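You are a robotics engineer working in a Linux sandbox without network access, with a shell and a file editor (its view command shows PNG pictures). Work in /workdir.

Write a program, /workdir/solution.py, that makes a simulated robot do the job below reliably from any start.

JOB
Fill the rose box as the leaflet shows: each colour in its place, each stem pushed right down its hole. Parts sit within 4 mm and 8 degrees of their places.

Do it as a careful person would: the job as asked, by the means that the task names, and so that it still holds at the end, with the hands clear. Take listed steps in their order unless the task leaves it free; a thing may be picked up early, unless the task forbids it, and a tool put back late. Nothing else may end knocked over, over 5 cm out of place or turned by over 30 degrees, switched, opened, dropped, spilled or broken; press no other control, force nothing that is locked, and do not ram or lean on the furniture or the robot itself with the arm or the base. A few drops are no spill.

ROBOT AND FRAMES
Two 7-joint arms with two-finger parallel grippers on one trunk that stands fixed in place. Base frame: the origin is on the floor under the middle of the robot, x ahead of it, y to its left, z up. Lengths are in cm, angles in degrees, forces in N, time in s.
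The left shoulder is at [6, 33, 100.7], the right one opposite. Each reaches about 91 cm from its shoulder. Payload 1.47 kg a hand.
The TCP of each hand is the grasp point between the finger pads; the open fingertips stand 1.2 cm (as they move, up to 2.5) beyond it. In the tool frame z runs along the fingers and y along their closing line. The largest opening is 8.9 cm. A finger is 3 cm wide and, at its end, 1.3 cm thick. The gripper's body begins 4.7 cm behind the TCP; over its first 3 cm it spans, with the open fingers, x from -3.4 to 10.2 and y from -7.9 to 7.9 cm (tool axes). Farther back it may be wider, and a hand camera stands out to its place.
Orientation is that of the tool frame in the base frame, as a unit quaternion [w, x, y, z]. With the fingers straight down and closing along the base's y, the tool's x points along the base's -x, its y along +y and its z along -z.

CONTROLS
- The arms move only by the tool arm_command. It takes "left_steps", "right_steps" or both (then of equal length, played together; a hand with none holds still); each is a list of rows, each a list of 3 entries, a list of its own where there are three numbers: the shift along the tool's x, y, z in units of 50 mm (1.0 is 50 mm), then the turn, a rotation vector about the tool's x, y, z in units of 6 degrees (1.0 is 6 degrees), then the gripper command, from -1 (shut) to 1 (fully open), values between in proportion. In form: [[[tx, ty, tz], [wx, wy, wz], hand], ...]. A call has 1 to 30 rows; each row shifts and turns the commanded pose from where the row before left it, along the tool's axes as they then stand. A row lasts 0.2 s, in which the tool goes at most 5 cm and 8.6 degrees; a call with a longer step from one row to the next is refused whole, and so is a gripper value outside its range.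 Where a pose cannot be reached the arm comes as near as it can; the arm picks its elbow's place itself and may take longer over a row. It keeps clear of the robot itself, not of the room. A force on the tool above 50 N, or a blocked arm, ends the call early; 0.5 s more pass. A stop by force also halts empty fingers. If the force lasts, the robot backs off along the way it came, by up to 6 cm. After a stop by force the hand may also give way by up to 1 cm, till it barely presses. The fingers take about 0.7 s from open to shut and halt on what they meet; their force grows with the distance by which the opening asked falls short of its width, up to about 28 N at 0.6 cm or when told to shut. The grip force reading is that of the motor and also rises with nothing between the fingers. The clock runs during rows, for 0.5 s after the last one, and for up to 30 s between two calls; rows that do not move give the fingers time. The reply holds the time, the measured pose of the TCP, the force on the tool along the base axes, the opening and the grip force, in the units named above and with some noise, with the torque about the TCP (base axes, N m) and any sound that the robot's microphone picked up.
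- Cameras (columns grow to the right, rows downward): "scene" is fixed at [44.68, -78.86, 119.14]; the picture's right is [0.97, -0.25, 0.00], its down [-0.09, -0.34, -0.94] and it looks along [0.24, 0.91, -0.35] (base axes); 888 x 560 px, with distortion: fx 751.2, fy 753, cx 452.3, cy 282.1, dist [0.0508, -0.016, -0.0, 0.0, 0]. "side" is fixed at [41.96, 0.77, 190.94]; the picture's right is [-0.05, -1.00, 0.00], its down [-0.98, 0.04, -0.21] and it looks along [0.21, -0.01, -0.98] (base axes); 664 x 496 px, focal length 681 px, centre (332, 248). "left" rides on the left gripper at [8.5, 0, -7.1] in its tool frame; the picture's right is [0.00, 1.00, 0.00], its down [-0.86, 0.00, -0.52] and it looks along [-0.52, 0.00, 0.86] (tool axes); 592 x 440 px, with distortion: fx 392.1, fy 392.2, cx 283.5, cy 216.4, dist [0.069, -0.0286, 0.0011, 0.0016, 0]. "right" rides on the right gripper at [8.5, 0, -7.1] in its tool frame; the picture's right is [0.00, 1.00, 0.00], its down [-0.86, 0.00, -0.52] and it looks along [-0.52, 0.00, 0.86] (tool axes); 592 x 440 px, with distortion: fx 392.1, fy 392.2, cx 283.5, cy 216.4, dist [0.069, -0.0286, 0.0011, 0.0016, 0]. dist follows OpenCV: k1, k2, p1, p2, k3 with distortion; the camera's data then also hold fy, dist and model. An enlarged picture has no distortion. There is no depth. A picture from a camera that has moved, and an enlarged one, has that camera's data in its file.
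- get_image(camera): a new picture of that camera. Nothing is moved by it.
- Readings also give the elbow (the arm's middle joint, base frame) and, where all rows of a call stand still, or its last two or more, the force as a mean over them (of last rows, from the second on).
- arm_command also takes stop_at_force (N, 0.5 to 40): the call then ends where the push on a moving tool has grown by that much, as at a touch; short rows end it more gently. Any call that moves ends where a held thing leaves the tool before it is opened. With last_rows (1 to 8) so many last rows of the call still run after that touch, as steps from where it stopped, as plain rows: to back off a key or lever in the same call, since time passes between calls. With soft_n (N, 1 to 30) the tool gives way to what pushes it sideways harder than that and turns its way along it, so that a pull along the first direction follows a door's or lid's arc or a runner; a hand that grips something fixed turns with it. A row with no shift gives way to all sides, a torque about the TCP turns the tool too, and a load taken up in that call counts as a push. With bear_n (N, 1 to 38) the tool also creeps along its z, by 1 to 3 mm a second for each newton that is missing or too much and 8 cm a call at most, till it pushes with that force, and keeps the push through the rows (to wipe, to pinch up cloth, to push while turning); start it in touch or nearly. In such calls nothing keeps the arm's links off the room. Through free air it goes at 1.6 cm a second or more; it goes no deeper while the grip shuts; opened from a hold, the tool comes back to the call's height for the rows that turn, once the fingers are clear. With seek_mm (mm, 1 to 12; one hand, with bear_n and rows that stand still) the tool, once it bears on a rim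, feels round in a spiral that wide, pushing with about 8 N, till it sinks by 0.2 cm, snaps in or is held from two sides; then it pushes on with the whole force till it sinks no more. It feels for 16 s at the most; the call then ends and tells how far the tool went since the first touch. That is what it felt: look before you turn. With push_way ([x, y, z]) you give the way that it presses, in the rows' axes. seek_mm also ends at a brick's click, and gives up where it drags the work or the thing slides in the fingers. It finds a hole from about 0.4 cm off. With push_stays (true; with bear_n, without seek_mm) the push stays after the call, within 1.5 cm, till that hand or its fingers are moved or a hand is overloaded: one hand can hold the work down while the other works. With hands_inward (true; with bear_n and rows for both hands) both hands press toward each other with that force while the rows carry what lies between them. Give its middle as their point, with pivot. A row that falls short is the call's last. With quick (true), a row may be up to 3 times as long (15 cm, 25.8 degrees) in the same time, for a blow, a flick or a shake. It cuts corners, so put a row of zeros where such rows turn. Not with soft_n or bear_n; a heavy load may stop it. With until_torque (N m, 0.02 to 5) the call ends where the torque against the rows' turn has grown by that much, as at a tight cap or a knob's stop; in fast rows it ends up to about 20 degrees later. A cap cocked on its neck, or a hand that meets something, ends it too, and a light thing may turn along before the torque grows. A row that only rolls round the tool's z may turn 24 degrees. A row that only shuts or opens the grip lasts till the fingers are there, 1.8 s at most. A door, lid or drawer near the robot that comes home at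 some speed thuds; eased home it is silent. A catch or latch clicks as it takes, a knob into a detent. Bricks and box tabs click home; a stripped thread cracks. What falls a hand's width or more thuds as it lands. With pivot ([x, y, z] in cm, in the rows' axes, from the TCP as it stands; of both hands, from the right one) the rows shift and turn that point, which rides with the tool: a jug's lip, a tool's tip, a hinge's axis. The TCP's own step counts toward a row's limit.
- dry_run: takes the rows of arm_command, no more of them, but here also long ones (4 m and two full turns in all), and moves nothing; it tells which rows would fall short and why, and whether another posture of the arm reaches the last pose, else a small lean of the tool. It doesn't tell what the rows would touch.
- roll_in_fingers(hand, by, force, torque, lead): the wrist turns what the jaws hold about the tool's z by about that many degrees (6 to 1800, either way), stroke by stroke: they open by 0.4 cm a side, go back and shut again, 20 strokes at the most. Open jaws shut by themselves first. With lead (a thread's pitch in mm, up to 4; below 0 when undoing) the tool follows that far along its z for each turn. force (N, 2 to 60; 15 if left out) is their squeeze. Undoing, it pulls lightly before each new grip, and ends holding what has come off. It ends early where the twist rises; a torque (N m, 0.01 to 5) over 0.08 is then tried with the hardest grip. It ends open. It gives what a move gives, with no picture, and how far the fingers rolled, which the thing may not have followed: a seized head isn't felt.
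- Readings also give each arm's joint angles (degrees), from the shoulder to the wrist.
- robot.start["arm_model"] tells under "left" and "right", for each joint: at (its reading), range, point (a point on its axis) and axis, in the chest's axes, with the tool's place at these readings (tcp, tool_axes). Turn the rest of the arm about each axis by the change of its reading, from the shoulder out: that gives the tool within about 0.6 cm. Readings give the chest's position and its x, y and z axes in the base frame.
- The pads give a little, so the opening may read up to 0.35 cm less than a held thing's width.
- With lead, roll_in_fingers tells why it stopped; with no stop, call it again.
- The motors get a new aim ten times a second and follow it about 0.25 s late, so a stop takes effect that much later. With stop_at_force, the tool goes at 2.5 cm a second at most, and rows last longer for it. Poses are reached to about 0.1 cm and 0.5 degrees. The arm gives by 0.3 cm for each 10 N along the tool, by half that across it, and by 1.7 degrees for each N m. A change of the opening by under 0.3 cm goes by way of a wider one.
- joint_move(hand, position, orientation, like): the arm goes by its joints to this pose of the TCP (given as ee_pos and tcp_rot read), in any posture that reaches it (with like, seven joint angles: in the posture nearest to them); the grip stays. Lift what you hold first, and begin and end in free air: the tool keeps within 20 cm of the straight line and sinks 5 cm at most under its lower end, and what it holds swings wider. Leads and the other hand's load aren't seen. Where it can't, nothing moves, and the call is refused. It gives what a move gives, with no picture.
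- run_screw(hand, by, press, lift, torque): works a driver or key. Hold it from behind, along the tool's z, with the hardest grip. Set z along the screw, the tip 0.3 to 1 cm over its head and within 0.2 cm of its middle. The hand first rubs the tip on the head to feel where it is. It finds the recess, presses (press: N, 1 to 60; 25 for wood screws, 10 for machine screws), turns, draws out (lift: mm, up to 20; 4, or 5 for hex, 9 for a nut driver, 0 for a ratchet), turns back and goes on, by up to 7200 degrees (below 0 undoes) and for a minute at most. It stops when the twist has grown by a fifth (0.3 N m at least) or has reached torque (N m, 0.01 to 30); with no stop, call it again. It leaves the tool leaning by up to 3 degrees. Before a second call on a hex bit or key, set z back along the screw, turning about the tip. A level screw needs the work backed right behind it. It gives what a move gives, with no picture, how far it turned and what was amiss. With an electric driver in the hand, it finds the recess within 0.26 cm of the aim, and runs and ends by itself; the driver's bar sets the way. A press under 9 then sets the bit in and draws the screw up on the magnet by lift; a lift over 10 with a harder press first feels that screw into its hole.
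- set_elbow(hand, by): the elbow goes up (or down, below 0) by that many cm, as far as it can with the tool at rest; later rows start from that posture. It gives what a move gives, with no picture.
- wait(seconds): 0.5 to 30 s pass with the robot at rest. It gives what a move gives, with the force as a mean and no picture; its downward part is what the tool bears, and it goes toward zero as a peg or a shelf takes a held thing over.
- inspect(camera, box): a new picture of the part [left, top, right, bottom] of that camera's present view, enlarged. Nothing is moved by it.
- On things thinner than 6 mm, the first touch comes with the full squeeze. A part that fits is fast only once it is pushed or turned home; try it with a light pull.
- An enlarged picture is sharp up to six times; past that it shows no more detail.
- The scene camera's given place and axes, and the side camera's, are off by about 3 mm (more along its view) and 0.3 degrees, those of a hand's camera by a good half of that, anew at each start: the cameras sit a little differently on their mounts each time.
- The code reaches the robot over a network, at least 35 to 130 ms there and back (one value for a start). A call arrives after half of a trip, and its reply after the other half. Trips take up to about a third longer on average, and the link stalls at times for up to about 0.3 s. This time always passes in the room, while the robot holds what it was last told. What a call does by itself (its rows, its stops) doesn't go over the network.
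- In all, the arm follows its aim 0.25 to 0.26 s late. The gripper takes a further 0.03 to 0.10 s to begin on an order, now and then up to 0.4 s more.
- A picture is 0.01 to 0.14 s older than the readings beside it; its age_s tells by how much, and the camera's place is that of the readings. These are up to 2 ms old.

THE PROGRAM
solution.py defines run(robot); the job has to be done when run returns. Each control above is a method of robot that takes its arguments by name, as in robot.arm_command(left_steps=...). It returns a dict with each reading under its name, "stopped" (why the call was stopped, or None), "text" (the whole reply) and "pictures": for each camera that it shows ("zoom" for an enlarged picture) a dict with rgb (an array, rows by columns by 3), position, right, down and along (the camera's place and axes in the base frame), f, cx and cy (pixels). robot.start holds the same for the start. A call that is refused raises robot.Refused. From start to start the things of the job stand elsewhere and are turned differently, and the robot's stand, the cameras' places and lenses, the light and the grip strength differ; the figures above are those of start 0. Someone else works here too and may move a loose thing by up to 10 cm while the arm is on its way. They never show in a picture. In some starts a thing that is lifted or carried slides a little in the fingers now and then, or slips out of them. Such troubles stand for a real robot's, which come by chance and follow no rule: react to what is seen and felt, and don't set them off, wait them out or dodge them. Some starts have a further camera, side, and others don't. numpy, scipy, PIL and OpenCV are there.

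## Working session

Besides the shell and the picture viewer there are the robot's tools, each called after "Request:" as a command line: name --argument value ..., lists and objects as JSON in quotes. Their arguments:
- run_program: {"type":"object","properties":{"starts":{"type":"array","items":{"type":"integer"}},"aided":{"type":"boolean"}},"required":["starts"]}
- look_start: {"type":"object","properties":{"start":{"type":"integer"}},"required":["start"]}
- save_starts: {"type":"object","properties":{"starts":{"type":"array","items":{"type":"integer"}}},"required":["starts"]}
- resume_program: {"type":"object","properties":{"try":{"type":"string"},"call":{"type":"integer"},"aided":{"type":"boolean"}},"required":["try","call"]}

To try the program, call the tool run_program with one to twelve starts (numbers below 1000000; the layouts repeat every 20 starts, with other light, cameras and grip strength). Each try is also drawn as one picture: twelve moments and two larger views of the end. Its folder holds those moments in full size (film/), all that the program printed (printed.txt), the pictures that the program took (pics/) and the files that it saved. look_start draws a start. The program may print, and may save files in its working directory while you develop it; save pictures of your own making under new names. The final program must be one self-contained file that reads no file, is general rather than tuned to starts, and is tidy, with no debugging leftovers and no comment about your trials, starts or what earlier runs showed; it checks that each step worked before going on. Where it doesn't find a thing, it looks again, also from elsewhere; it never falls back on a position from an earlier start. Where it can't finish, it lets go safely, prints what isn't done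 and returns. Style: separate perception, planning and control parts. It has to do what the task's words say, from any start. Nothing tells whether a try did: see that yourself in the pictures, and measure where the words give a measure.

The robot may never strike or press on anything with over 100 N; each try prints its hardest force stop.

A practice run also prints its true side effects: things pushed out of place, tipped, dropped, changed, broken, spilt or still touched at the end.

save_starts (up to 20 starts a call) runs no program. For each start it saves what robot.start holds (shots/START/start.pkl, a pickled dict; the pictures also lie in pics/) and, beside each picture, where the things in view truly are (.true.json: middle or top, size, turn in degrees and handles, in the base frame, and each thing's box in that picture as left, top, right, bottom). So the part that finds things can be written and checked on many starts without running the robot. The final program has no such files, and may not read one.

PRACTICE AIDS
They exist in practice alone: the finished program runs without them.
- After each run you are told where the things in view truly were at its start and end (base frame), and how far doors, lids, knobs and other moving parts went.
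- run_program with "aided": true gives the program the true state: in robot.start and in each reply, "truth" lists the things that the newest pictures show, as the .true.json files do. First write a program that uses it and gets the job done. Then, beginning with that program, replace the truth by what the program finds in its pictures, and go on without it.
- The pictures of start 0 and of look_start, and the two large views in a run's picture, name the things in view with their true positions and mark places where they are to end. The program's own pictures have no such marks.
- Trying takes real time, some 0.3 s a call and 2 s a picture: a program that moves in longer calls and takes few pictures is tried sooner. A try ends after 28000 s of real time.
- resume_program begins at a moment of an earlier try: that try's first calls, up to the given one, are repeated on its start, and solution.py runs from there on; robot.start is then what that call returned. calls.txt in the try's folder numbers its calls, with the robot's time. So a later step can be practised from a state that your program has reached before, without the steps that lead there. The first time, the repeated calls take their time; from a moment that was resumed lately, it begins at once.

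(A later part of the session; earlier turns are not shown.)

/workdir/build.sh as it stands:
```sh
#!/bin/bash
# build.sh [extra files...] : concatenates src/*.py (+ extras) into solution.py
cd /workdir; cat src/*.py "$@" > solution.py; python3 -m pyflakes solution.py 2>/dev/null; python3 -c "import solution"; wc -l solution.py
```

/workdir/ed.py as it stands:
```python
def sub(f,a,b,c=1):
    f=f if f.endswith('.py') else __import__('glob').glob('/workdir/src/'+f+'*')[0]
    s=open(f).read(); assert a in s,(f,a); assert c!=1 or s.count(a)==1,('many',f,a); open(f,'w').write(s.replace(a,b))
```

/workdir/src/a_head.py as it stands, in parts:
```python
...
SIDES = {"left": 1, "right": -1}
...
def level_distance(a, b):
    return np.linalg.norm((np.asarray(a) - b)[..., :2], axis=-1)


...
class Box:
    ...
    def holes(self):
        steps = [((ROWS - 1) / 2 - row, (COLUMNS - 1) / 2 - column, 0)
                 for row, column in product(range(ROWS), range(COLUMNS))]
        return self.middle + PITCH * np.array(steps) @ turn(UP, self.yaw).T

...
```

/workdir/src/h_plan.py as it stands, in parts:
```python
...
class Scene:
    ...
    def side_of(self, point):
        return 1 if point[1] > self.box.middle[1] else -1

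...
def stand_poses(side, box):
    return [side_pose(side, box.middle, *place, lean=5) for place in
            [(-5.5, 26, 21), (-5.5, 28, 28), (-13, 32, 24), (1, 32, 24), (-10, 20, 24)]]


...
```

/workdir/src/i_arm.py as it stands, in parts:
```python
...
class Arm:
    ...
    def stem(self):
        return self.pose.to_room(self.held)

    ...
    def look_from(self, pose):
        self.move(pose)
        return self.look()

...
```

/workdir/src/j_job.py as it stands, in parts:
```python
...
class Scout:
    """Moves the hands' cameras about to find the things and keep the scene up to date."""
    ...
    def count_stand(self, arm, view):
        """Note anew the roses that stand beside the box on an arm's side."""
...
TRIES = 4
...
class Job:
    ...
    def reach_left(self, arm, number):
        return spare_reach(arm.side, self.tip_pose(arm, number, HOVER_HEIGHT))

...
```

View /workdir/runs/038_start9/film.png

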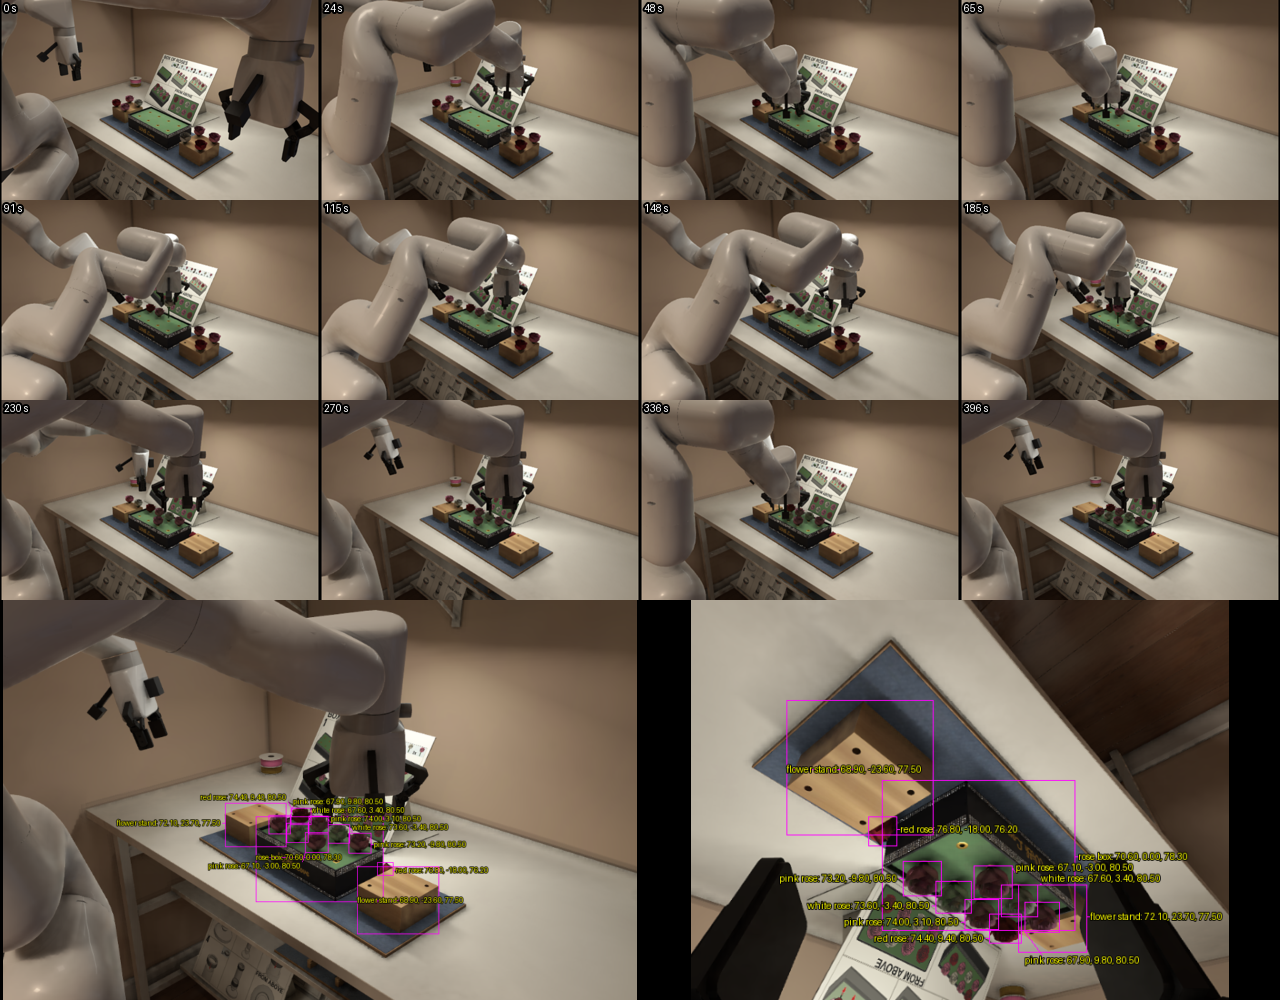

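```bash
cd /workdir; d=runs/038_start9; sed -n '344,366p;515,529p' $d/log.txt | cut -c1-260
```

```text
< search_lost Stem[ 79.04 -21.6   74.8 ][-30.3  43.2]z0.39
> pick_fallen [Stem[ 79.04 -21.6   74.8 ][-30.3  43.2]z0.39 <generator object setting_grips at 0x7f5fb0bec2c0>]
> bring_closer [Stem[ 79.04 -21.6   74.8 ][-30.3  43.2]z0.39]
> pick_fallen [Stem[ 79.02 -21.92  74.26][-30.3  43.2]z0.39 <generator object lifting_grips at 0x7f5fa0877bc0>]
220 r arm_c 261.7 [72.22, -14.02, 95.95] F [-0.1, 0.0, -0.7] op 6.0 0.0 j 164.3 
221 r arm_c 262.6 [72.16, -13.92, 97.58] F [-0.1, -0.4, 0.0] op 6.0 0.0 j 162.8 
222 REFUSED joint_move it found no way there; nothing moved
223 r joint 265.4 [49.97, -30.02, 103.0] F [-0.7, -1.5, -0.8] op 6.0 0.1 j [-18.8, -15.8, 15.7, 125.4, 18.2, 61.3, 122.1] 
224 REFUSED joint_move it found no way there; nothing moved
225 r arm_c 266.2 [50.02, -29.99, 103.01] F [0.4, 0.2, 0.5] op 6.0 0.1 j 122.1 
226 REFUSED joint_move it found no way there; nothing moved
227 r joint 267.0 [50.02, -29.99, 103.01] F [0.7, -0.8, 0.1] op 6.0 0.0 j [-18.8, -15.7, 15.7, 125.2, 18.1, 61.3, 122.1] 
228 REFUSED joint_move it found no way there; nothing moved
229 r arm_c 267.9 [50.02, -29.99, 103.01] F [0.7, 0.6, -0.4] op 6.0 0.1 j 122.1 
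230 REFUSED joint_move it found no way there; nothing moved
231 r joint 268.7 [50.02, -29.99, 103.01] F [-0.2, -0.3, 0.3] op 6.0 0.1 j [-18.8, -15.7, 15.7, 125.2, 18.1, 61.3, 122.1] 
232 REFUSED joint_move it found no way there; nothing moved
233 r arm_c 269.5 [50.02, -29.99, 103.01] F [-0.1, -0.7, -0.5] op 6.0 0.2 j 122.1 
234 REFUSED joint_move it found no way there; nothing moved
235 r joint 270.3 [50.02, -29.99, 103.01] F [0.1, -0.6, -0.3] op 6.0 0.0 j [-18.8, -15.7, 15.7, 125.2, 18.1, 61.3, 122.1] 
236 REFUSED joint_move it found no way there; nothing moved
<! bring_closer Trouble("the fallen rose is out of the fingers' reach")
<! recover Trouble("the fallen rose is out of the fingers' reach")
< search_lost Stem[ 79.21 -21.66  74.77][-29.9  44.3]z0.36
> pick_fallen [Stem[ 79.21 -21.66  74.77][-29.9  44.3]z0.36 <generator object setting_grips at 0x7f5fb0bec2c0>]
> bring_closer [Stem[ 79.21 -21.66  74.77][-29.9  44.3]z0.36]
> pick_fallen [Stem[ 79.18 -22.08  74.46][-29.9  44.3]z0.36 <generator object lifting_grips at 0x7f5fa0876ce0>]
319 r arm_c 365.7 [65.5, -33.48, 96.26] F [0.0, 1.0, -1.0] op 5.97 0.0 j 111.8 
320 r arm_c 366.9 [65.51, -33.59, 100.48] F [-0.5, 1.1, -0.1] op 5.97 0.2 j 112.8 
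321 REFUSED joint_move it found no way there; nothing moved
322 r joint 369.1 [50.01, -30.02, 103.03] F [0.2, -0.3, -0.2] op 5.97 0.0 j [-20.0, -16.0, 16.9, 125.4, 18.3, 61.2, 122.0] 
323 REFUSED joint_move it found no way there; nothing moved
324 r arm_c 369.9 [50.01, -30.02, 103.02] F [0.1, -0.6, -0.2] op 5.97 0.1 j 122.0 
325 REFUSED joint_move it found no way there; nothing moved
326 r joint 370.8 [50.01, -30.02, 103.03] F [-0.1, -0.2, 0.5] op 5.97 0.1 j [-20.0, -16.0, 16.9, 125.4, 18.3, 61.2, 122.0] 
327 REFUSED joint_move it found no way there; nothing moved
<! bring_closer Trouble("the fallen rose is out of the fingers' reach")
<! recover Trouble("the fallen rose is out of the fingers' reach")
```

```bash
cd /workdir; cat ed.py; cp -r src src_v3; python3 - <<'EOF'
from ed import sub
sub('h_', '''    def lacks(self, colour):
        """Whether fewer roses of a colour stand ready than the open holes need."""
        needed = sum(self.pattern[number] == colour for number in self.open_holes)
        return sum(head.colour == colour for head in self.stock) < needed
''', '''    def ready(self, colour, side):
        return [head for head in self.stock
                if head.colour == colour and self.side_of(head.middle) == side]

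    def surplus(self, colour, side):
        """How many more roses of a colour stand ready on a side than its open holes need."""
        needed = sum(self.pattern[number] == colour and self.side_of(self.box.holes[number]) == side
                     for number in self.open_holes)
        return len(self.ready(colour, side)) - needed

    def lacks(self, colour):
        return sum(self.surplus(colour, side) for side in SIDES.values()) < 0
''')
sub('j_', '''        """The nearest rose of a hole's colour, looking again if none is known on its side."""
        scene = self.scene
        hole = scene.box.holes[number]
        for side in (scene.side_of(hole), -scene.side_of(hole)):
            for pose in [None] + stand_poses(side, scene.first_box):
                if pose:
                    self.count_stand(self.arms[side], self.arms[side].look_from(pose))
                heads = [head for head in scene.stock if head.colour == scene.pattern[number]
                         and scene.side_of(head.middle) == side]
                if heads:
                    return min(heads, key=lambda head: level_distance(head.middle, hole))
        return None
''', '''        """The nearest rose of a hole's colour on its side, else one the other side can spare."""
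        scene = self.scene
        hole, colour = scene.box.holes[number], scene.pattern[number]
        own = scene.side_of(hole)
        for side in (own, -own):
            for pose in [None] + stand_poses(side, scene.first_box):
                if pose:
                    self.count_stand(self.arms[side], self.arms[side].look_from(pose))
                heads = scene.ready(colour, side)
                if heads and (side == own or scene.surplus(colour, side) > 0):
                    return min(heads, key=lambda head: level_distance(head.middle, hole))
        return None
''')
sub('j_', '''        A rose that sits too askew in the fingers to reach that hole goes into a nearer one.
        """
        if level_distance(arm.stem.tip, self.scene.box.holes[number]) < 1:
            return number
        for attempt in range(TRIES):
            if self.reach_left(arm, number) < 0:
                number = max({number, *self.scene.empty_holes},
                             key=lambda hole: self.reach_left(arm, hole))
''', '''        If that hole is out of reach with this grip, it goes into the nearest one that is not.
        """
        goal = self.scene.box.holes[number]
        if level_distance(arm.stem.tip, goal) < 1:
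            return number
        for attempt in range(TRIES):
            if self.reach_left(arm, number) < 0:
                number = max({number, *self.scene.empty_holes},
                             key=lambda hole: (min(self.reach_left(arm, hole), 3),
                                               -level_distance(self.scene.box.holes[hole], goal)))
''')
sub('j_', '''        colour = self.scene.pattern[number]
        self.lost_at = self.last_seen.get(colour) if self.scene.lacks(colour) else None
''', '''        scene = self.scene
        colour, side = scene.pattern[number], scene.side_of(scene.box.holes[number])
        missing = scene.lacks(colour) and scene.surplus(colour, side) < 0
        self.lost_at = self.last_seen.get(colour) if missing else None
''')
sub('j_', '''                if number in self.scene.covered:''', '''                if number in scene.covered:''')
sub('j_', '''                    return True
                self.scene.stock.append(head)''', '''                    return True
                scene.stock.append(head)''')
EOF
awk 'length>100' src/*.py; ./build.sh dev.py x3.py
```

```text
def sub(f,a,b,c=1):
    f=f if f.endswith('.py') else __import__('glob').glob('/workdir/src/'+f+'*')[0]
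    s=open(f).read(); assert a in s,(f,a); assert c!=1 or s.count(a)==1,('many',f,a); open(f,'w').write(s.replace(a,b))
1745 solution.py
```

```bash
cd /workdir; cat > x13.py <<'EOF'

# a plan that needs roses from the other side
_sl=Scout.search_leaflet
def _sl2(self,views):
    p=list(_sl(self,views)); p[0],p[3]=p[3],p[0]; return tuple(p)
Scout.search_leaflet=_sl2
EOF
./build.sh dev.py x13.py
```

```text
1723 solution.py
```

Request:
run_program --starts '[9,6]' --aided true

```text
start 9: the program ran to its end; ended at 269 s after 226 calls; force stops 0; side effects: none; picture: runs/039_start9/film.png
truly, at the start (base frame, cm): rose box middle [70.5, 0.1, 78.3], turned -94.0 degrees; red rose middle [64.8, -27.1, 79.7], turned -94.0 degrees; pink rose middle [67.8, 20.3, 79.7], turned -94.0 degrees; white rose middle [75.8, 19.8, 79.7], turned -94.0 degrees; pink rose middle [73.2, -20.2, 79.7], turned -94.0 degrees; pink rose middle [76.3, 27.2, 79.7], turned -94.0 degrees; white rose middle [65.2, -19.6, 79.7], turned -94.0 degrees; pink rose middle [72.7, -27.6, 79.7], turned -94.0 degrees; red rose middle [68.3, 27.8, 79.7], turned -94.0 degrees; flower stand middle [72.0, 23.8, 77.5], turned -94.0 degrees
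truly, at the end (base frame, cm): rose box middle [70.5, 0.1, 78.3], turned -94.0 degrees; red rose middle [73.2, -9.7, 80.5], turned -94.0 degrees; pink rose middle [74.0, 3.1, 80.5], turned -94.0 degrees; white rose middle [67.6, 3.5, 80.5], turned -93.0 degrees; pink rose middle [67.2, -2.9, 80.5], turned -94.0 degrees; pink rose middle [74.3, 9.5, 80.5], turned -93.0 degrees; white rose middle [73.6, -3.4, 80.5], turned -94.0 degrees; pink rose middle [68.0, 9.9, 80.5], turned -94.0 degrees; red rose middle [66.7, -9.3, 80.5], turned -94.0 degrees; flower stand middle [69.0, -23.7, 77.5], turned -94.0 degrees; flower stand middle [72.1, 23.8, 77.5], turned -94.0 degrees
The box is filled.

start 6: the program ran to its end; ended at 262 s after 229 calls; force stops 0; side effects: none; picture: runs/039_start6/film.png
truly, at the start (base frame, cm): rose box middle [64.8, 0.2, 78.3], turned -90.0 degrees; red rose middle [60.8, -27.3, 79.7], turned -90.0 degrees; pink rose middle [60.8, 20.2, 79.7], turned -90.0 degrees; white rose middle [68.8, 20.2, 79.7], turned -90.0 degrees; pink rose middle [68.8, -19.8, 79.7], turned -90.0 degrees; pink rose middle [68.8, 27.7, 79.7], turned -90.0 degrees; white rose middle [60.8, -19.8, 79.7], turned -90.0 degrees; pink rose middle [68.8, -27.3, 79.7], turned -90.0 degrees; red rose middle [60.8, 27.7, 79.7], turned -90.0 degrees
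truly, at the end (base frame, cm): rose box middle [64.9, 0.2, 78.3], turned -90.0 degrees; red rose middle [68.1, -9.3, 80.5], turned -90.0 degrees; pink rose middle [68.1, 3.4, 80.5], turned -89.0 degrees; white rose middle [61.7, 3.4, 80.5], turned -90.0 degrees; pink rose middle [61.7, -2.9, 80.5], turned -90.0 degrees; pink rose middle [68.1, 9.9, 80.5], turned -90.0 degrees; white rose middle [68.1, -2.9, 80.5], turned -91.0 degrees; pink rose middle [61.7, 9.9, 80.5], turned -90.0 degrees; red rose middle [61.6, -9.3, 80.5], turned -90.0 degrees; flower stand middle [64.9, 24.0, 77.5], turned -90.0 degrees; flower stand middle [64.8, -23.6, 77.5], turned -90.0 degrees; rose box project board middle [64.8, 0.2, 74.4], turned -90.0 degrees
The box is filled.
```

```bash
cd /workdir; ./build.sh; grep -n -i -E "truth|open\(|pickle|debug|start [0-9]|trial|earlier run|_p\(" solution.py; awk 'length>100' solution.py | wc -l; python3 - <<'EOF'
import ast,re
s=open('/workdir/solution.py').read(); t=ast.parse(s)
names=set()
for n in ast.walk(t):
    if isinstance(n,(ast.FunctionDef,ast.ClassDef)): names.add(n.name)
for n in t.body:
    if isinstance(n,ast.Assign):
        for x in ast.walk(n.targets[0]):
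            if isinstance(x,ast.Name): names.add(x.id)
    if isinstance(n,(ast.Import,ast.ImportFrom)):
        names|={a.asname or a.name for a in n.names}
print('used once:',[n for n in names if len(re.findall(r'\b'+re.escape(n)+r'\b',s))<2])
EOF
grep -n -B3 -A1 '^# -----' solution.py | grep -c . ; python3 - <<'EOF'
import re
s=open('/workdir/solution.py').read()
print([len(m.group(1)) for m in re.finditer(r'(\n+)# -{20,}\n# [A-Z]',s)])
EOF
md5sum solution.py; cp solution.py final_candidate_1.py
```

```text
1637 solution.py
395:        trial, mounts = unpack(values)
396:        errors = [View(picture, mounts[hand]).project(trial.holes[numbers]) - pixels
0
used once: []
103
[2, 3, 3, 3, 3, 3, 3, 3, 3, 3, 3, 3, 3]
3e49c82c234ad4e1de6fd5dbea5ffab2  solution.py
```

Request:
run_program --starts '[44,45,46,47,48,49,50,51,52,53,54,55]'

```text
start 44: the program ran to its end; ended at 254 s after 207 calls; force stops 0; side effects: none; picture: runs/040_start44/film.png
truly, at the start (base frame, cm): rose box middle [67.4, -1.1, 78.3], turned -90.0 degrees; red rose middle [63.3, -28.6, 79.7], turned -90.0 degrees; pink rose middle [63.5, 18.9, 79.7], turned -90.0 degrees; white rose middle [71.5, 18.9, 79.7], turned -90.0 degrees; pink rose middle [71.3, -21.1, 79.7], turned -90.0 degrees; pink rose middle [71.5, 26.4, 79.7], turned -90.0 degrees; white rose middle [63.3, -21.1, 79.7], turned -90.0 degrees; pink rose middle [71.3, -28.6, 79.7], turned -90.0 degrees; red rose middle [63.5, 26.4, 79.7], turned -90.0 degrees; flower stand middle [67.5, 22.7, 77.5], turned -90.0 degrees
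truly, at the end (base frame, cm): rose box middle [67.5, -1.1, 78.3], turned -90.0 degrees; red rose middle [64.3, -10.7, 80.5], turned -90.0 degrees; pink rose middle [70.7, 2.1, 80.5], turned -90.0 degrees; white rose middle [64.3, 2.1, 80.5], turned -90.0 degrees; pink rose middle [70.6, -10.8, 80.5], turned -90.0 degrees; pink rose middle [64.3, 8.4, 80.5], turned -90.0 degrees; white rose middle [70.7, -4.4, 80.5], turned -91.0 degrees; pink rose middle [64.2, -4.4, 80.5], turned -90.0 degrees; red rose middle [70.7, 8.5, 80.5], turned -90.0 degrees; flower stand middle [67.3, -24.9, 77.5], turned -90.0 degrees; flower stand middle [67.6, 22.7, 77.5], turned -90.0 degrees; rose box project board middle [67.4, -1.1, 74.4], turned -90.0 degrees
The box is filled.

start 45: the program ran to its end; ended at 222 s after 203 calls; force stops 0; side effects: none; picture: runs/040_start45/film.png
truly, at the start (base frame, cm): rose box middle [67.2, 0.2, 78.3], turned -90.0 degrees; red rose middle [63.1, -27.3, 79.7], turned -90.0 degrees; pink rose middle [63.4, 20.2, 79.7], turned -90.0 degrees; white rose middle [71.4, 20.2, 79.7], turned -90.0 degrees; pink rose middle [71.1, -19.8, 79.7], turned -90.0 degrees; pink rose middle [71.4, 27.7, 79.7], turned -90.0 degrees; white rose middle [63.1, -19.8, 79.7], turned -90.0 degrees; pink rose middle [71.1, -27.3, 79.7], turned -90.0 degrees; red rose middle [63.4, 27.7, 79.7], turned -90.0 degrees
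truly, at the end (base frame, cm): rose box middle [67.3, 0.2, 78.3], turned -90.0 degrees; red rose middle [64.1, -9.4, 80.5], turned -90.0 degrees; pink rose middle [70.6, 3.4, 80.5], turned -90.0 degrees; white rose middle [64.1, 3.4, 80.5], turned -90.0 degrees; pink rose middle [70.5, -9.5, 80.5], turned -90.0 degrees; pink rose middle [64.2, 9.8, 80.5], turned -90.0 degrees; white rose middle [70.5, -3.0, 80.5], turned -90.0 degrees; pink rose middle [64.1, -3.0, 80.5], turned -90.0 degrees; red rose middle [70.6, 9.8, 80.5], turned -90.0 degrees; flower stand middle [67.1, -23.6, 77.5], turned -90.0 degrees; flower stand middle [67.4, 23.9, 77.5], turned -90.0 degrees; rose box project board middle [67.3, 0.2, 74.4], turned -90.0 degrees
The box is filled.

start 46: the program ran to its end; ended at 223 s after 202 calls; force stops 0; side effects: none; picture: runs/040_start46/film.png
truly, at the start (base frame, cm): rose box middle [64.8, 0.2, 78.3], turned -90.0 degrees; red rose middle [60.8, -27.3, 79.7], turned -90.0 degrees; pink rose middle [60.8, 20.2, 79.7], turned -90.0 degrees; white rose middle [68.8, 20.2, 79.7], turned -90.0 degrees; pink rose middle [68.8, -19.8, 79.7], turned -90.0 degrees; pink rose middle [68.8, 27.7, 79.7], turned -90.0 degrees; white rose middle [60.8, -19.8, 79.7], turned -90.0 degrees; pink rose middle [68.8, -27.3, 79.7], turned -90.0 degrees; red rose middle [60.8, 27.7, 79.7], turned -90.0 degrees
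truly, at the end (base frame, cm): rose box middle [64.9, 0.2, 78.3], turned -90.0 degrees; red rose middle [61.6, -9.3, 80.5], turned -91.0 degrees; pink rose middle [68.1, 3.4, 80.5], turned -89.0 degrees; white rose middle [61.6, 3.4, 80.5], turned -90.0 degrees; pink rose middle [68.1, -9.4, 80.5], turned -91.0 degrees; pink rose middle [61.7, 9.8, 80.5], turned -91.0 degrees; white rose middle [68.1, -3.0, 80.5], turned -90.0 degrees; pink rose middle [61.7, -3.0, 80.5], turned -90.0 degrees; red rose middle [68.1, 9.7, 80.5], turned -89.0 degrees; flower stand middle [64.8, 23.9, 77.5], turned -90.0 degrees; flower stand middle [64.8, -23.6, 77.5], turned -90.0 degrees; rose box project board middle [64.8, 0.2, 74.4], turned -90.0 degrees
The box is filled.

start 47: the program ran to its end; ended at 234 s after 203 calls; force stops 0; side effects: none; picture: runs/040_start47/film.png
truly, at the start (base frame, cm): rose box middle [67.9, -0.2, 78.3], turned -86.0 degrees; red rose middle [65.8, -27.9, 79.7], turned -86.0 degrees; pink rose middle [62.6, 19.5, 79.7], turned -86.0 degrees; white rose middle [70.6, 20.0, 79.7], turned -86.0 degrees; pink rose middle [73.3, -19.9, 79.7], turned -86.0 degrees; pink rose middle [70.1, 27.5, 79.7], turned -86.0 degrees; white rose middle [65.3, -20.4, 79.7], turned -86.0 degrees; pink rose middle [73.8, -27.4, 79.7], turned -86.0 degrees; red rose middle [62.1, 27.0, 79.7], turned -86.0 degrees
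truly, at the end (base frame, cm): rose box middle [68.0, -0.2, 78.3], turned -86.0 degrees; red rose middle [65.5, -10.0, 80.5], turned -86.0 degrees; pink rose middle [71.0, 3.2, 80.5], turned -86.0 degrees; white rose middle [64.6, 2.8, 80.5], turned -86.0 degrees; pink rose middle [71.9, -9.6, 80.5], turned -86.0 degrees; pink rose middle [64.2, 9.1, 80.5], turned -86.0 degrees; white rose middle [71.5, -3.2, 80.5], turned -87.0 degrees; pink rose middle [65.0, -3.6, 80.5], turned -86.0 degrees; red rose middle [70.6, 9.5, 80.5], turned -86.0 degrees; flower stand middle [66.3, 23.5, 77.5], turned -86.0 degrees; flower stand middle [69.6, -23.9, 77.5], turned -86.0 degrees
The box is filled.

start 48: the program ran to its end; ended at 233 s after 210 calls; force stops 0; side effects: none; picture: runs/040_start48/film.png
truly, at the start (base frame, cm): rose box middle [67.1, -0.6, 78.3], turned -92.0 degrees; red rose middle [62.1, -28.0, 79.7], turned -92.0 degrees; pink rose middle [63.7, 19.5, 79.7], turned -92.0 degrees; white rose middle [71.7, 19.2, 79.7], turned -92.0 degrees; pink rose middle [70.4, -20.7, 79.7], turned -92.0 degrees; pink rose middle [72.0, 26.7, 79.7], turned -92.0 degrees; white rose middle [62.4, -20.5, 79.7], turned -92.0 degrees; pink rose middle [70.1, -28.2, 79.7], turned -92.0 degrees; red rose middle [64.0, 27.0, 79.7], turned -92.0 degrees; flower stand middle [67.8, 23.1, 77.5], turned -92.0 degrees
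truly, at the end (base frame, cm): rose box middle [67.0, -0.6, 78.3], turned -92.0 degrees; red rose middle [63.5, -10.0, 80.5], turned -93.0 degrees; pink rose middle [70.4, 2.5, 80.5], turned -92.0 degrees; white rose middle [64.0, 2.7, 80.5], turned -92.0 degrees; pink rose middle [70.0, -10.3, 80.5], turned -92.0 degrees; pink rose middle [64.2, 9.2, 80.5], turned -92.0 degrees; white rose middle [70.2, -3.9, 80.5], turned -92.0 degrees; pink rose middle [63.8, -3.7, 80.5], turned -92.0 degrees; red rose middle [70.6, 8.8, 80.5], turned -92.0 degrees; flower stand middle [66.3, -24.4, 77.5], turned -92.0 degrees; flower stand middle [67.9, 23.1, 77.5], turned -92.0 degrees; rose box project board middle [67.1, -0.6, 74.4], turned -92.0 degrees
The box is filled.

start 49: the program ran to its end; ended at 245 s after 206 calls; force stops 0; side effects: none; picture: runs/040_start49/film.png
truly, at the start (base frame, cm): rose box middle [70.5, 0.1, 78.3], turned -94.0 degrees; red rose middle [64.8, -27.1, 79.7], turned -94.0 degrees; pink rose middle [67.8, 20.3, 79.7], turned -94.0 degrees; white rose middle [75.8, 19.8, 79.7], turned -94.0 degrees; pink rose middle [73.2, -20.2, 79.7], turned -94.0 degrees; pink rose middle [76.3, 27.2, 79.7], turned -94.0 degrees; white rose middle [65.2, -19.6, 79.7], turned -94.0 degrees; pink rose middle [72.7, -27.6, 79.7], turned -94.0 degrees; red rose middle [68.3, 27.8, 79.7], turned -94.0 degrees; flower stand middle [72.0, 23.8, 77.5], turned -94.0 degrees
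truly, at the end (base frame, cm): rose box middle [70.6, 0.1, 78.3], turned -94.0 degrees; red rose middle [66.8, -9.2, 80.5], turned -93.0 degrees; pink rose middle [74.0, 3.1, 80.5], turned -93.0 degrees; white rose middle [67.6, 3.5, 80.5], turned -94.0 degrees; pink rose middle [73.1, -9.7, 80.5], turned -94.0 degrees; pink rose middle [68.0, 9.9, 80.5], turned -94.0 degrees; white rose middle [73.6, -3.3, 80.5], turned -94.0 degrees; pink rose middle [67.1, -2.9, 80.5], turned -94.0 degrees; red rose middle [74.4, 9.5, 80.5], turned -91.0 degrees; flower stand middle [69.0, -23.6, 77.5], turned -94.0 degrees; flower stand middle [72.1, 23.8, 77.5], turned -94.0 degrees
The box is filled.

start 50: the program ran to its end; ended at 247 s after 206 calls; force stops 0; side effects: none; picture: runs/040_start50/film.png
truly, at the start (base frame, cm): rose box middle [68.7, -0.4, 78.3], turned -94.0 degrees; red rose middle [62.7, -27.6, 79.7], turned -94.0 degrees; pink rose middle [66.2, 19.8, 79.7], turned -94.0 degrees; white rose middle [74.2, 19.2, 79.7], turned -94.0 degrees; pink rose middle [71.2, -20.7, 79.7], turned -94.0 degrees; pink rose middle [74.7, 26.7, 79.7], turned -94.0 degrees; white rose middle [63.2, -20.1, 79.7], turned -94.0 degrees; pink rose middle [70.6, -28.2, 79.7], turned -94.0 degrees; red rose middle [66.7, 27.3, 79.7], turned -94.0 degrees; flower stand middle [70.4, 23.3, 77.5], turned -94.0 degrees; rose box project board middle [68.7, -0.4, 74.4], turned -94.0 degrees
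truly, at the end (base frame, cm): rose box middle [68.7, -0.4, 78.3], turned -94.0 degrees; red rose middle [64.9, -9.8, 80.5], turned -94.0 degrees; pink rose middle [72.2, 2.5, 80.5], turned -94.0 degrees; white rose middle [65.8, 3.0, 80.5], turned -94.0 degrees; pink rose middle [71.3, -10.3, 80.5], turned -95.0 degrees; pink rose middle [66.3, 9.3, 80.5], turned -94.0 degrees; white rose middle [71.7, -3.8, 80.5], turned -94.0 degrees; pink rose middle [65.3, -3.4, 80.5], turned -94.0 degrees; red rose middle [72.7, 8.8, 80.5], turned -94.0 degrees; flower stand middle [66.8, -24.0, 77.5], turned -94.0 degrees; flower stand middle [70.5, 23.3, 77.5], turned -94.0 degrees
The box is filled.

start 51: the program ran to its end; ended at 243 s after 203 calls; force stops 0; side effects: none; picture: runs/040_start51/film.png
truly, at the start (base frame, cm): rose box middle [69.6, 0.2, 78.3], turned -86.0 degrees; red rose middle [67.7, -27.6, 79.7], turned -86.0 degrees; pink rose middle [64.1, 19.8, 79.7], turned -86.0 degrees; white rose middle [72.1, 20.4, 79.7], turned -86.0 degrees; pink rose middle [75.1, -19.5, 79.7], turned -86.0 degrees; pink rose middle [71.5, 27.9, 79.7], turned -86.0 degrees; white rose middle [67.1, -20.1, 79.7], turned -86.0 degrees; pink rose middle [75.6, -27.0, 79.7], turned -86.0 degrees; red rose middle [63.5, 27.3, 79.7], turned -86.0 degrees
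truly, at the end (base frame, cm): rose box middle [69.6, 0.2, 78.3], turned -86.0 degrees; red rose middle [67.1, -9.6, 80.5], turned -86.0 degrees; pink rose middle [72.6, 3.6, 80.5], turned -85.0 degrees; white rose middle [66.2, 3.1, 80.5], turned -86.0 degrees; pink rose middle [73.6, -9.1, 80.5], turned -86.0 degrees; pink rose middle [65.8, 9.5, 80.5], turned -86.0 degrees; white rose middle [73.1, -2.8, 80.5], turned -84.0 degrees; pink rose middle [66.7, -3.2, 80.5], turned -86.0 degrees; red rose middle [72.1, 10.0, 80.5], turned -86.0 degrees; flower stand middle [67.8, 23.8, 77.5], turned -86.0 degrees; flower stand middle [71.4, -23.5, 77.5], turned -86.0 degrees
The box is filled.

start 52: the program ran to its end; ended at 229 s after 202 calls; force stops 0; side effects: none; picture: runs/040_start52/film.png
truly, at the start (base frame, cm): rose box middle [67.7, -0.1, 78.3], turned -86.0 degrees; red rose middle [65.8, -27.9, 79.7], turned -86.0 degrees; pink rose middle [62.2, 19.5, 79.7], turned -86.0 degrees; white rose middle [70.2, 20.1, 79.7], turned -86.0 degrees; pink rose middle [73.2, -19.8, 79.7], turned -86.0 degrees; pink rose middle [69.6, 27.6, 79.7], turned -86.0 degrees; white rose middle [65.2, -20.4, 79.7], turned -86.0 degrees; pink rose middle [73.8, -27.3, 79.7], turned -86.0 degrees; red rose middle [61.6, 27.0, 79.7], turned -86.0 degrees
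truly, at the end (base frame, cm): rose box middle [67.7, -0.2, 78.3], turned -86.0 degrees; red rose middle [65.3, -10.0, 80.5], turned -86.0 degrees; pink rose middle [70.7, 3.3, 80.5], turned -85.0 degrees; white rose middle [64.3, 2.8, 80.5], turned -86.0 degrees; pink rose middle [71.7, -9.5, 80.5], turned -86.0 degrees; pink rose middle [63.8, 9.1, 80.5], turned -85.0 degrees; white rose middle [71.2, -3.1, 80.5], turned -86.0 degrees; pink rose middle [64.8, -3.6, 80.5], turned -86.0 degrees; red rose middle [70.2, 9.7, 80.5], turned -86.0 degrees; flower stand middle [65.9, 23.5, 77.5], turned -86.0 degrees; flower stand middle [69.5, -23.9, 77.5], turned -86.0 degrees
The box is filled.

start 53: the program ran to its end; ended at 249 s after 215 calls; force stops 0; side effects: none; picture: runs/040_start53/film.png
truly, at the start (base frame, cm): rose box middle [66.5, -0.5, 78.3], turned -90.0 degrees; red rose middle [62.5, -28.0, 79.7], turned -90.0 degrees; pink rose middle [62.5, 19.5, 79.7], turned -90.0 degrees; white rose middle [70.5, 19.5, 79.7], turned -90.0 degrees; pink rose middle [70.5, -20.5, 79.7], turned -90.0 degrees; pink rose middle [70.5, 27.0, 79.7], turned -90.0 degrees; white rose middle [62.5, -20.5, 79.7], turned -90.0 degrees; pink rose middle [70.5, -28.0, 79.7], turned -90.0 degrees; red rose middle [62.5, 27.0, 79.7], turned -90.0 degrees; flower stand middle [66.5, 23.2, 77.5], turned -90.0 degrees; rose box project board middle [66.5, -0.5, 74.4], turned -90.0 degrees
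truly, at the end (base frame, cm): rose box middle [66.4, -0.5, 78.3], turned -90.0 degrees; red rose middle [63.2, -10.1, 80.5], turned -91.0 degrees; pink rose middle [69.7, 2.6, 80.5], turned -90.0 degrees; white rose middle [63.2, 2.8, 80.5], turned -85.0 degrees; pink rose middle [69.7, -10.1, 80.5], turned -90.0 degrees; pink rose middle [63.3, 9.1, 80.5], turned -90.0 degrees; white rose middle [69.7, -3.7, 80.5], turned -90.0 degrees; pink rose middle [63.3, -3.7, 80.5], turned -90.0 degrees; red rose middle [69.7, 9.1, 80.5], turned -90.0 degrees; flower stand middle [66.5, -24.3, 77.5], turned -90.0 degrees; flower stand middle [66.5, 23.3, 77.5], turned -90.0 degrees; rose box project board middle [66.5, -0.5, 74.4], turned -90.0 degrees
The box is filled.

start 54: the program ran to its end; ended at 239 s after 206 calls; force stops 0; side effects: none; picture: runs/040_start54/film.png
truly, at the start (base frame, cm): rose box middle [67.3, 0.4, 78.3], turned -89.0 degrees; red rose middle [64.0, -27.2, 79.7], turned -89.0 degrees; pink rose middle [62.7, 20.3, 79.7], turned -89.0 degrees; white rose middle [70.7, 20.5, 79.7], turned -89.0 degrees; pink rose middle [71.8, -19.5, 79.7], turned -89.0 degrees; pink rose middle [70.6, 28.0, 79.7], turned -89.0 degrees; white rose middle [63.8, -19.7, 79.7], turned -89.0 degrees; pink rose middle [72.0, -27.0, 79.7], turned -89.0 degrees; red rose middle [62.6, 27.8, 79.7], turned -89.0 degrees
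truly, at the end (base frame, cm): rose box middle [67.3, 0.4, 78.3], turned -88.0 degrees; red rose middle [64.3, -9.4, 80.5], turned -89.0 degrees; pink rose middle [70.4, 3.6, 80.5], turned -88.0 degrees; white rose middle [63.9, 3.5, 80.5], turned -88.0 degrees; pink rose middle [70.8, -9.2, 80.5], turned -89.0 degrees; pink rose middle [63.8, 9.9, 80.5], turned -88.0 degrees; white rose middle [70.6, -2.8, 80.5], turned -89.0 degrees; pink rose middle [64.1, -2.9, 80.5], turned -89.0 degrees; red rose middle [70.2, 10.1, 80.5], turned -88.0 degrees; flower stand middle [66.7, 24.1, 77.5], turned -88.0 degrees; flower stand middle [67.8, -23.3, 77.5], turned -89.0 degrees; rose box project board middle [67.3, 0.4, 74.4], turned -89.0 degrees
The box is filled.

start 55: the program ran to its end; ended at 228 s after 203 calls; force stops 0; side effects: none; picture: runs/040_start55/film.png
truly, at the start (base frame, cm): rose box middle [67.4, -0.3, 78.3], turned -87.0 degrees; red rose middle [64.8, -28.0, 79.7], turned -87.0 degrees; pink rose middle [62.3, 19.4, 79.7], turned -87.0 degrees; white rose middle [70.3, 19.9, 79.7], turned -87.0 degrees; pink rose middle [72.4, -20.1, 79.7], turned -87.0 degrees; pink rose middle [69.9, 27.3, 79.7], turned -87.0 degrees; white rose middle [64.4, -20.5, 79.7], turned -87.0 degrees; pink rose middle [72.8, -27.6, 79.7], turned -87.0 degrees; red rose middle [61.9, 26.9, 79.7], turned -87.0 degrees
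truly, at the end (base frame, cm): rose box middle [67.4, -0.3, 78.3], turned -87.0 degrees; red rose middle [64.8, -10.0, 80.5], turned -87.0 degrees; pink rose middle [70.5, 3.1, 80.5], turned -87.0 degrees; white rose middle [64.1, 2.7, 80.5], turned -87.0 degrees; pink rose middle [71.2, -9.7, 80.5], turned -87.0 degrees; pink rose middle [63.8, 9.1, 80.5], turned -87.0 degrees; white rose middle [70.8, -3.4, 80.5], turned -87.0 degrees; pink rose middle [64.4, -3.7, 80.5], turned -87.0 degrees; red rose middle [70.2, 9.4, 80.5], turned -87.0 degrees; flower stand middle [66.1, 23.4, 77.5], turned -88.0 degrees; flower stand middle [68.7, -24.1, 77.5], turned -87.0 degrees; rose box project board middle [67.4, -0.3, 74.4], turned -87.0 degrees
The box is filled.
```

```bash
cd /workdir; ls runs/040_start53 runs/040_start53/film; cat > chk040.py <<'EOF'
import numpy as np
# box x,y,yaw ; roses in the order red,pink,white,pink,pink,white,pink,red (copied from the end-state lines)
D={44:(67.5,-1.1,-90,[(64.3,-10.7,-90),(70.7,2.1,-90),(64.3,2.1,-90),(70.6,-10.8,-90),(64.3,8.4,-90),(70.7,-4.4,-91),(64.2,-4.4,-90),(70.7,8.5,-90)]),
45:(67.3,.2,-90,[(64.1,-9.4,-90),(70.6,3.4,-90),(64.1,3.4,-90),(70.5,-9.5,-90),(64.2,9.8,-90),(70.5,-3,-90),(64.1,-3,-90),(70.6,9.8,-90)]),
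46:(64.9,.2,-90,[(61.6,-9.3,-91),(68.1,3.4,-89),(61.6,3.4,-90),(68.1,-9.4,-91),(61.7,9.8,-91),(68.1,-3,-90),(61.7,-3,-90),(68.1,9.7,-89)]),
47:(68,-.2,-86,[(65.5,-10,-86),(71,3.2,-86),(64.6,2.8,-86),(71.9,-9.6,-86),(64.2,9.1,-86),(71.5,-3.2,-87),(65,-3.6,-86),(70.6,9.5,-86)]),
48:(67,-.6,-92,[(63.5,-10,-93),(70.4,2.5,-92),(64,2.7,-92),(70,-10.3,-92),(64.2,9.2,-92),(70.2,-3.9,-92),(63.8,-3.7,-92),(70.6,8.8,-92)]),
49:(70.6,.1,-94,[(66.8,-9.2,-93),(74,3.1,-93),(67.6,3.5,-94),(73.1,-9.7,-94),(68,9.9,-94),(73.6,-3.3,-94),(67.1,-2.9,-94),(74.4,9.5,-91)]),
50:(68.7,-.4,-94,[(64.9,-9.8,-94),(72.2,2.5,-94),(65.8,3,-94),(71.3,-10.3,-95),(66.3,9.3,-94),(71.7,-3.8,-94),(65.3,-3.4,-94),(72.7,8.8,-94)]),
51:(69.6,.2,-86,[(67.1,-9.6,-86),(72.6,3.6,-85),(66.2,3.1,-86),(73.6,-9.1,-86),(65.8,9.5,-86),(73.1,-2.8,-84),(66.7,-3.2,-86),(72.1,10,-86)]),
52:(67.7,-.2,-86,[(65.3,-10,-86),(70.7,3.3,-85),(64.3,2.8,-86),(71.7,-9.5,-86),(63.8,9.1,-85),(71.2,-3.1,-86),(64.8,-3.6,-86),(70.2,9.7,-86)]),
53:(66.4,-.5,-90,[(63.2,-10.1,-91),(69.7,2.6,-90),(63.2,2.8,-85),(69.7,-10.1,-90),(63.3,9.1,-90),(69.7,-3.7,-90),(63.3,-3.7,-90),(69.7,9.1,-90)]),
54:(67.3,.4,-88,[(64.3,-9.4,-89),(70.4,3.6,-88),(63.9,3.5,-88),(70.8,-9.2,-89),(63.8,9.9,-88),(70.6,-2.8,-89),(64.1,-2.9,-89),(70.2,10.1,-88)]),
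55:(67.4,-.3,-87,[(64.8,-10,-87),(70.5,3.1,-87),(64.1,2.7,-87),(71.2,-9.7,-87),(63.8,9.1,-87),(70.8,-3.4,-87),(64.4,-3.7,-87),(70.2,9.4,-87)])}
for s,(x,y,w,R) in D.items():
    a=np.radians(w+90); M=np.array([[np.cos(a),-np.sin(a)],[np.sin(a),np.cos(a)]])
    H=np.array([[i,j] for i in(3.2,-3.2) for j in(9.6,3.2,-3.2,-9.6)])@M.T+[x,y]; R=np.array(R)
    d=np.linalg.norm(H[:,None]-R[:,:2],axis=-1)
    print(s,''.join('RPWPPWPR'[k] for k in d.argmin(1)),'off %.1f mm'%(10*d.min(1).max()),'turn %d'%abs(R[:,2]-w).max())
EOF
python3 chk040.py; cat runs/040_start*/printed.txt | sort | uniq -c
```

```text
runs/040_start53:
calls.txt
film
film.png
pics
printed.txt
solution.py

runs/040_start53/film:
00_0s.png
01_19s.png
02_38s.png
03_56s.png
04_76s.png
05_92s.png
06_110s.png
07_130s.png
08_156s.png
09_185s.png
10_217s.png
11_249s.png
44 RPWPPWPR off 1.4 mm turn 1
45 RPWPPWPR off 1.0 mm turn 0
46 RPWPPWPR off 1.4 mm turn 1
47 RPWPPWPR off 1.3 mm turn 1
48 RPWPPWPR off 1.4 mm turn 1
49 RPWPPWPR off 0.9 mm turn 3
50 RPWPPWPR off 2.1 mm turn 1
51 RPWPPWPR off 1.5 mm turn 2
52 RPWPPWPR off 1.5 mm turn 1
53 RPWPPWPR off 1.4 mm turn 5
54 RPWPPWPR off 1.7 mm turn 1
55 RPWPPWPR off 1.2 mm turn 0
     12 The box is filled.
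```

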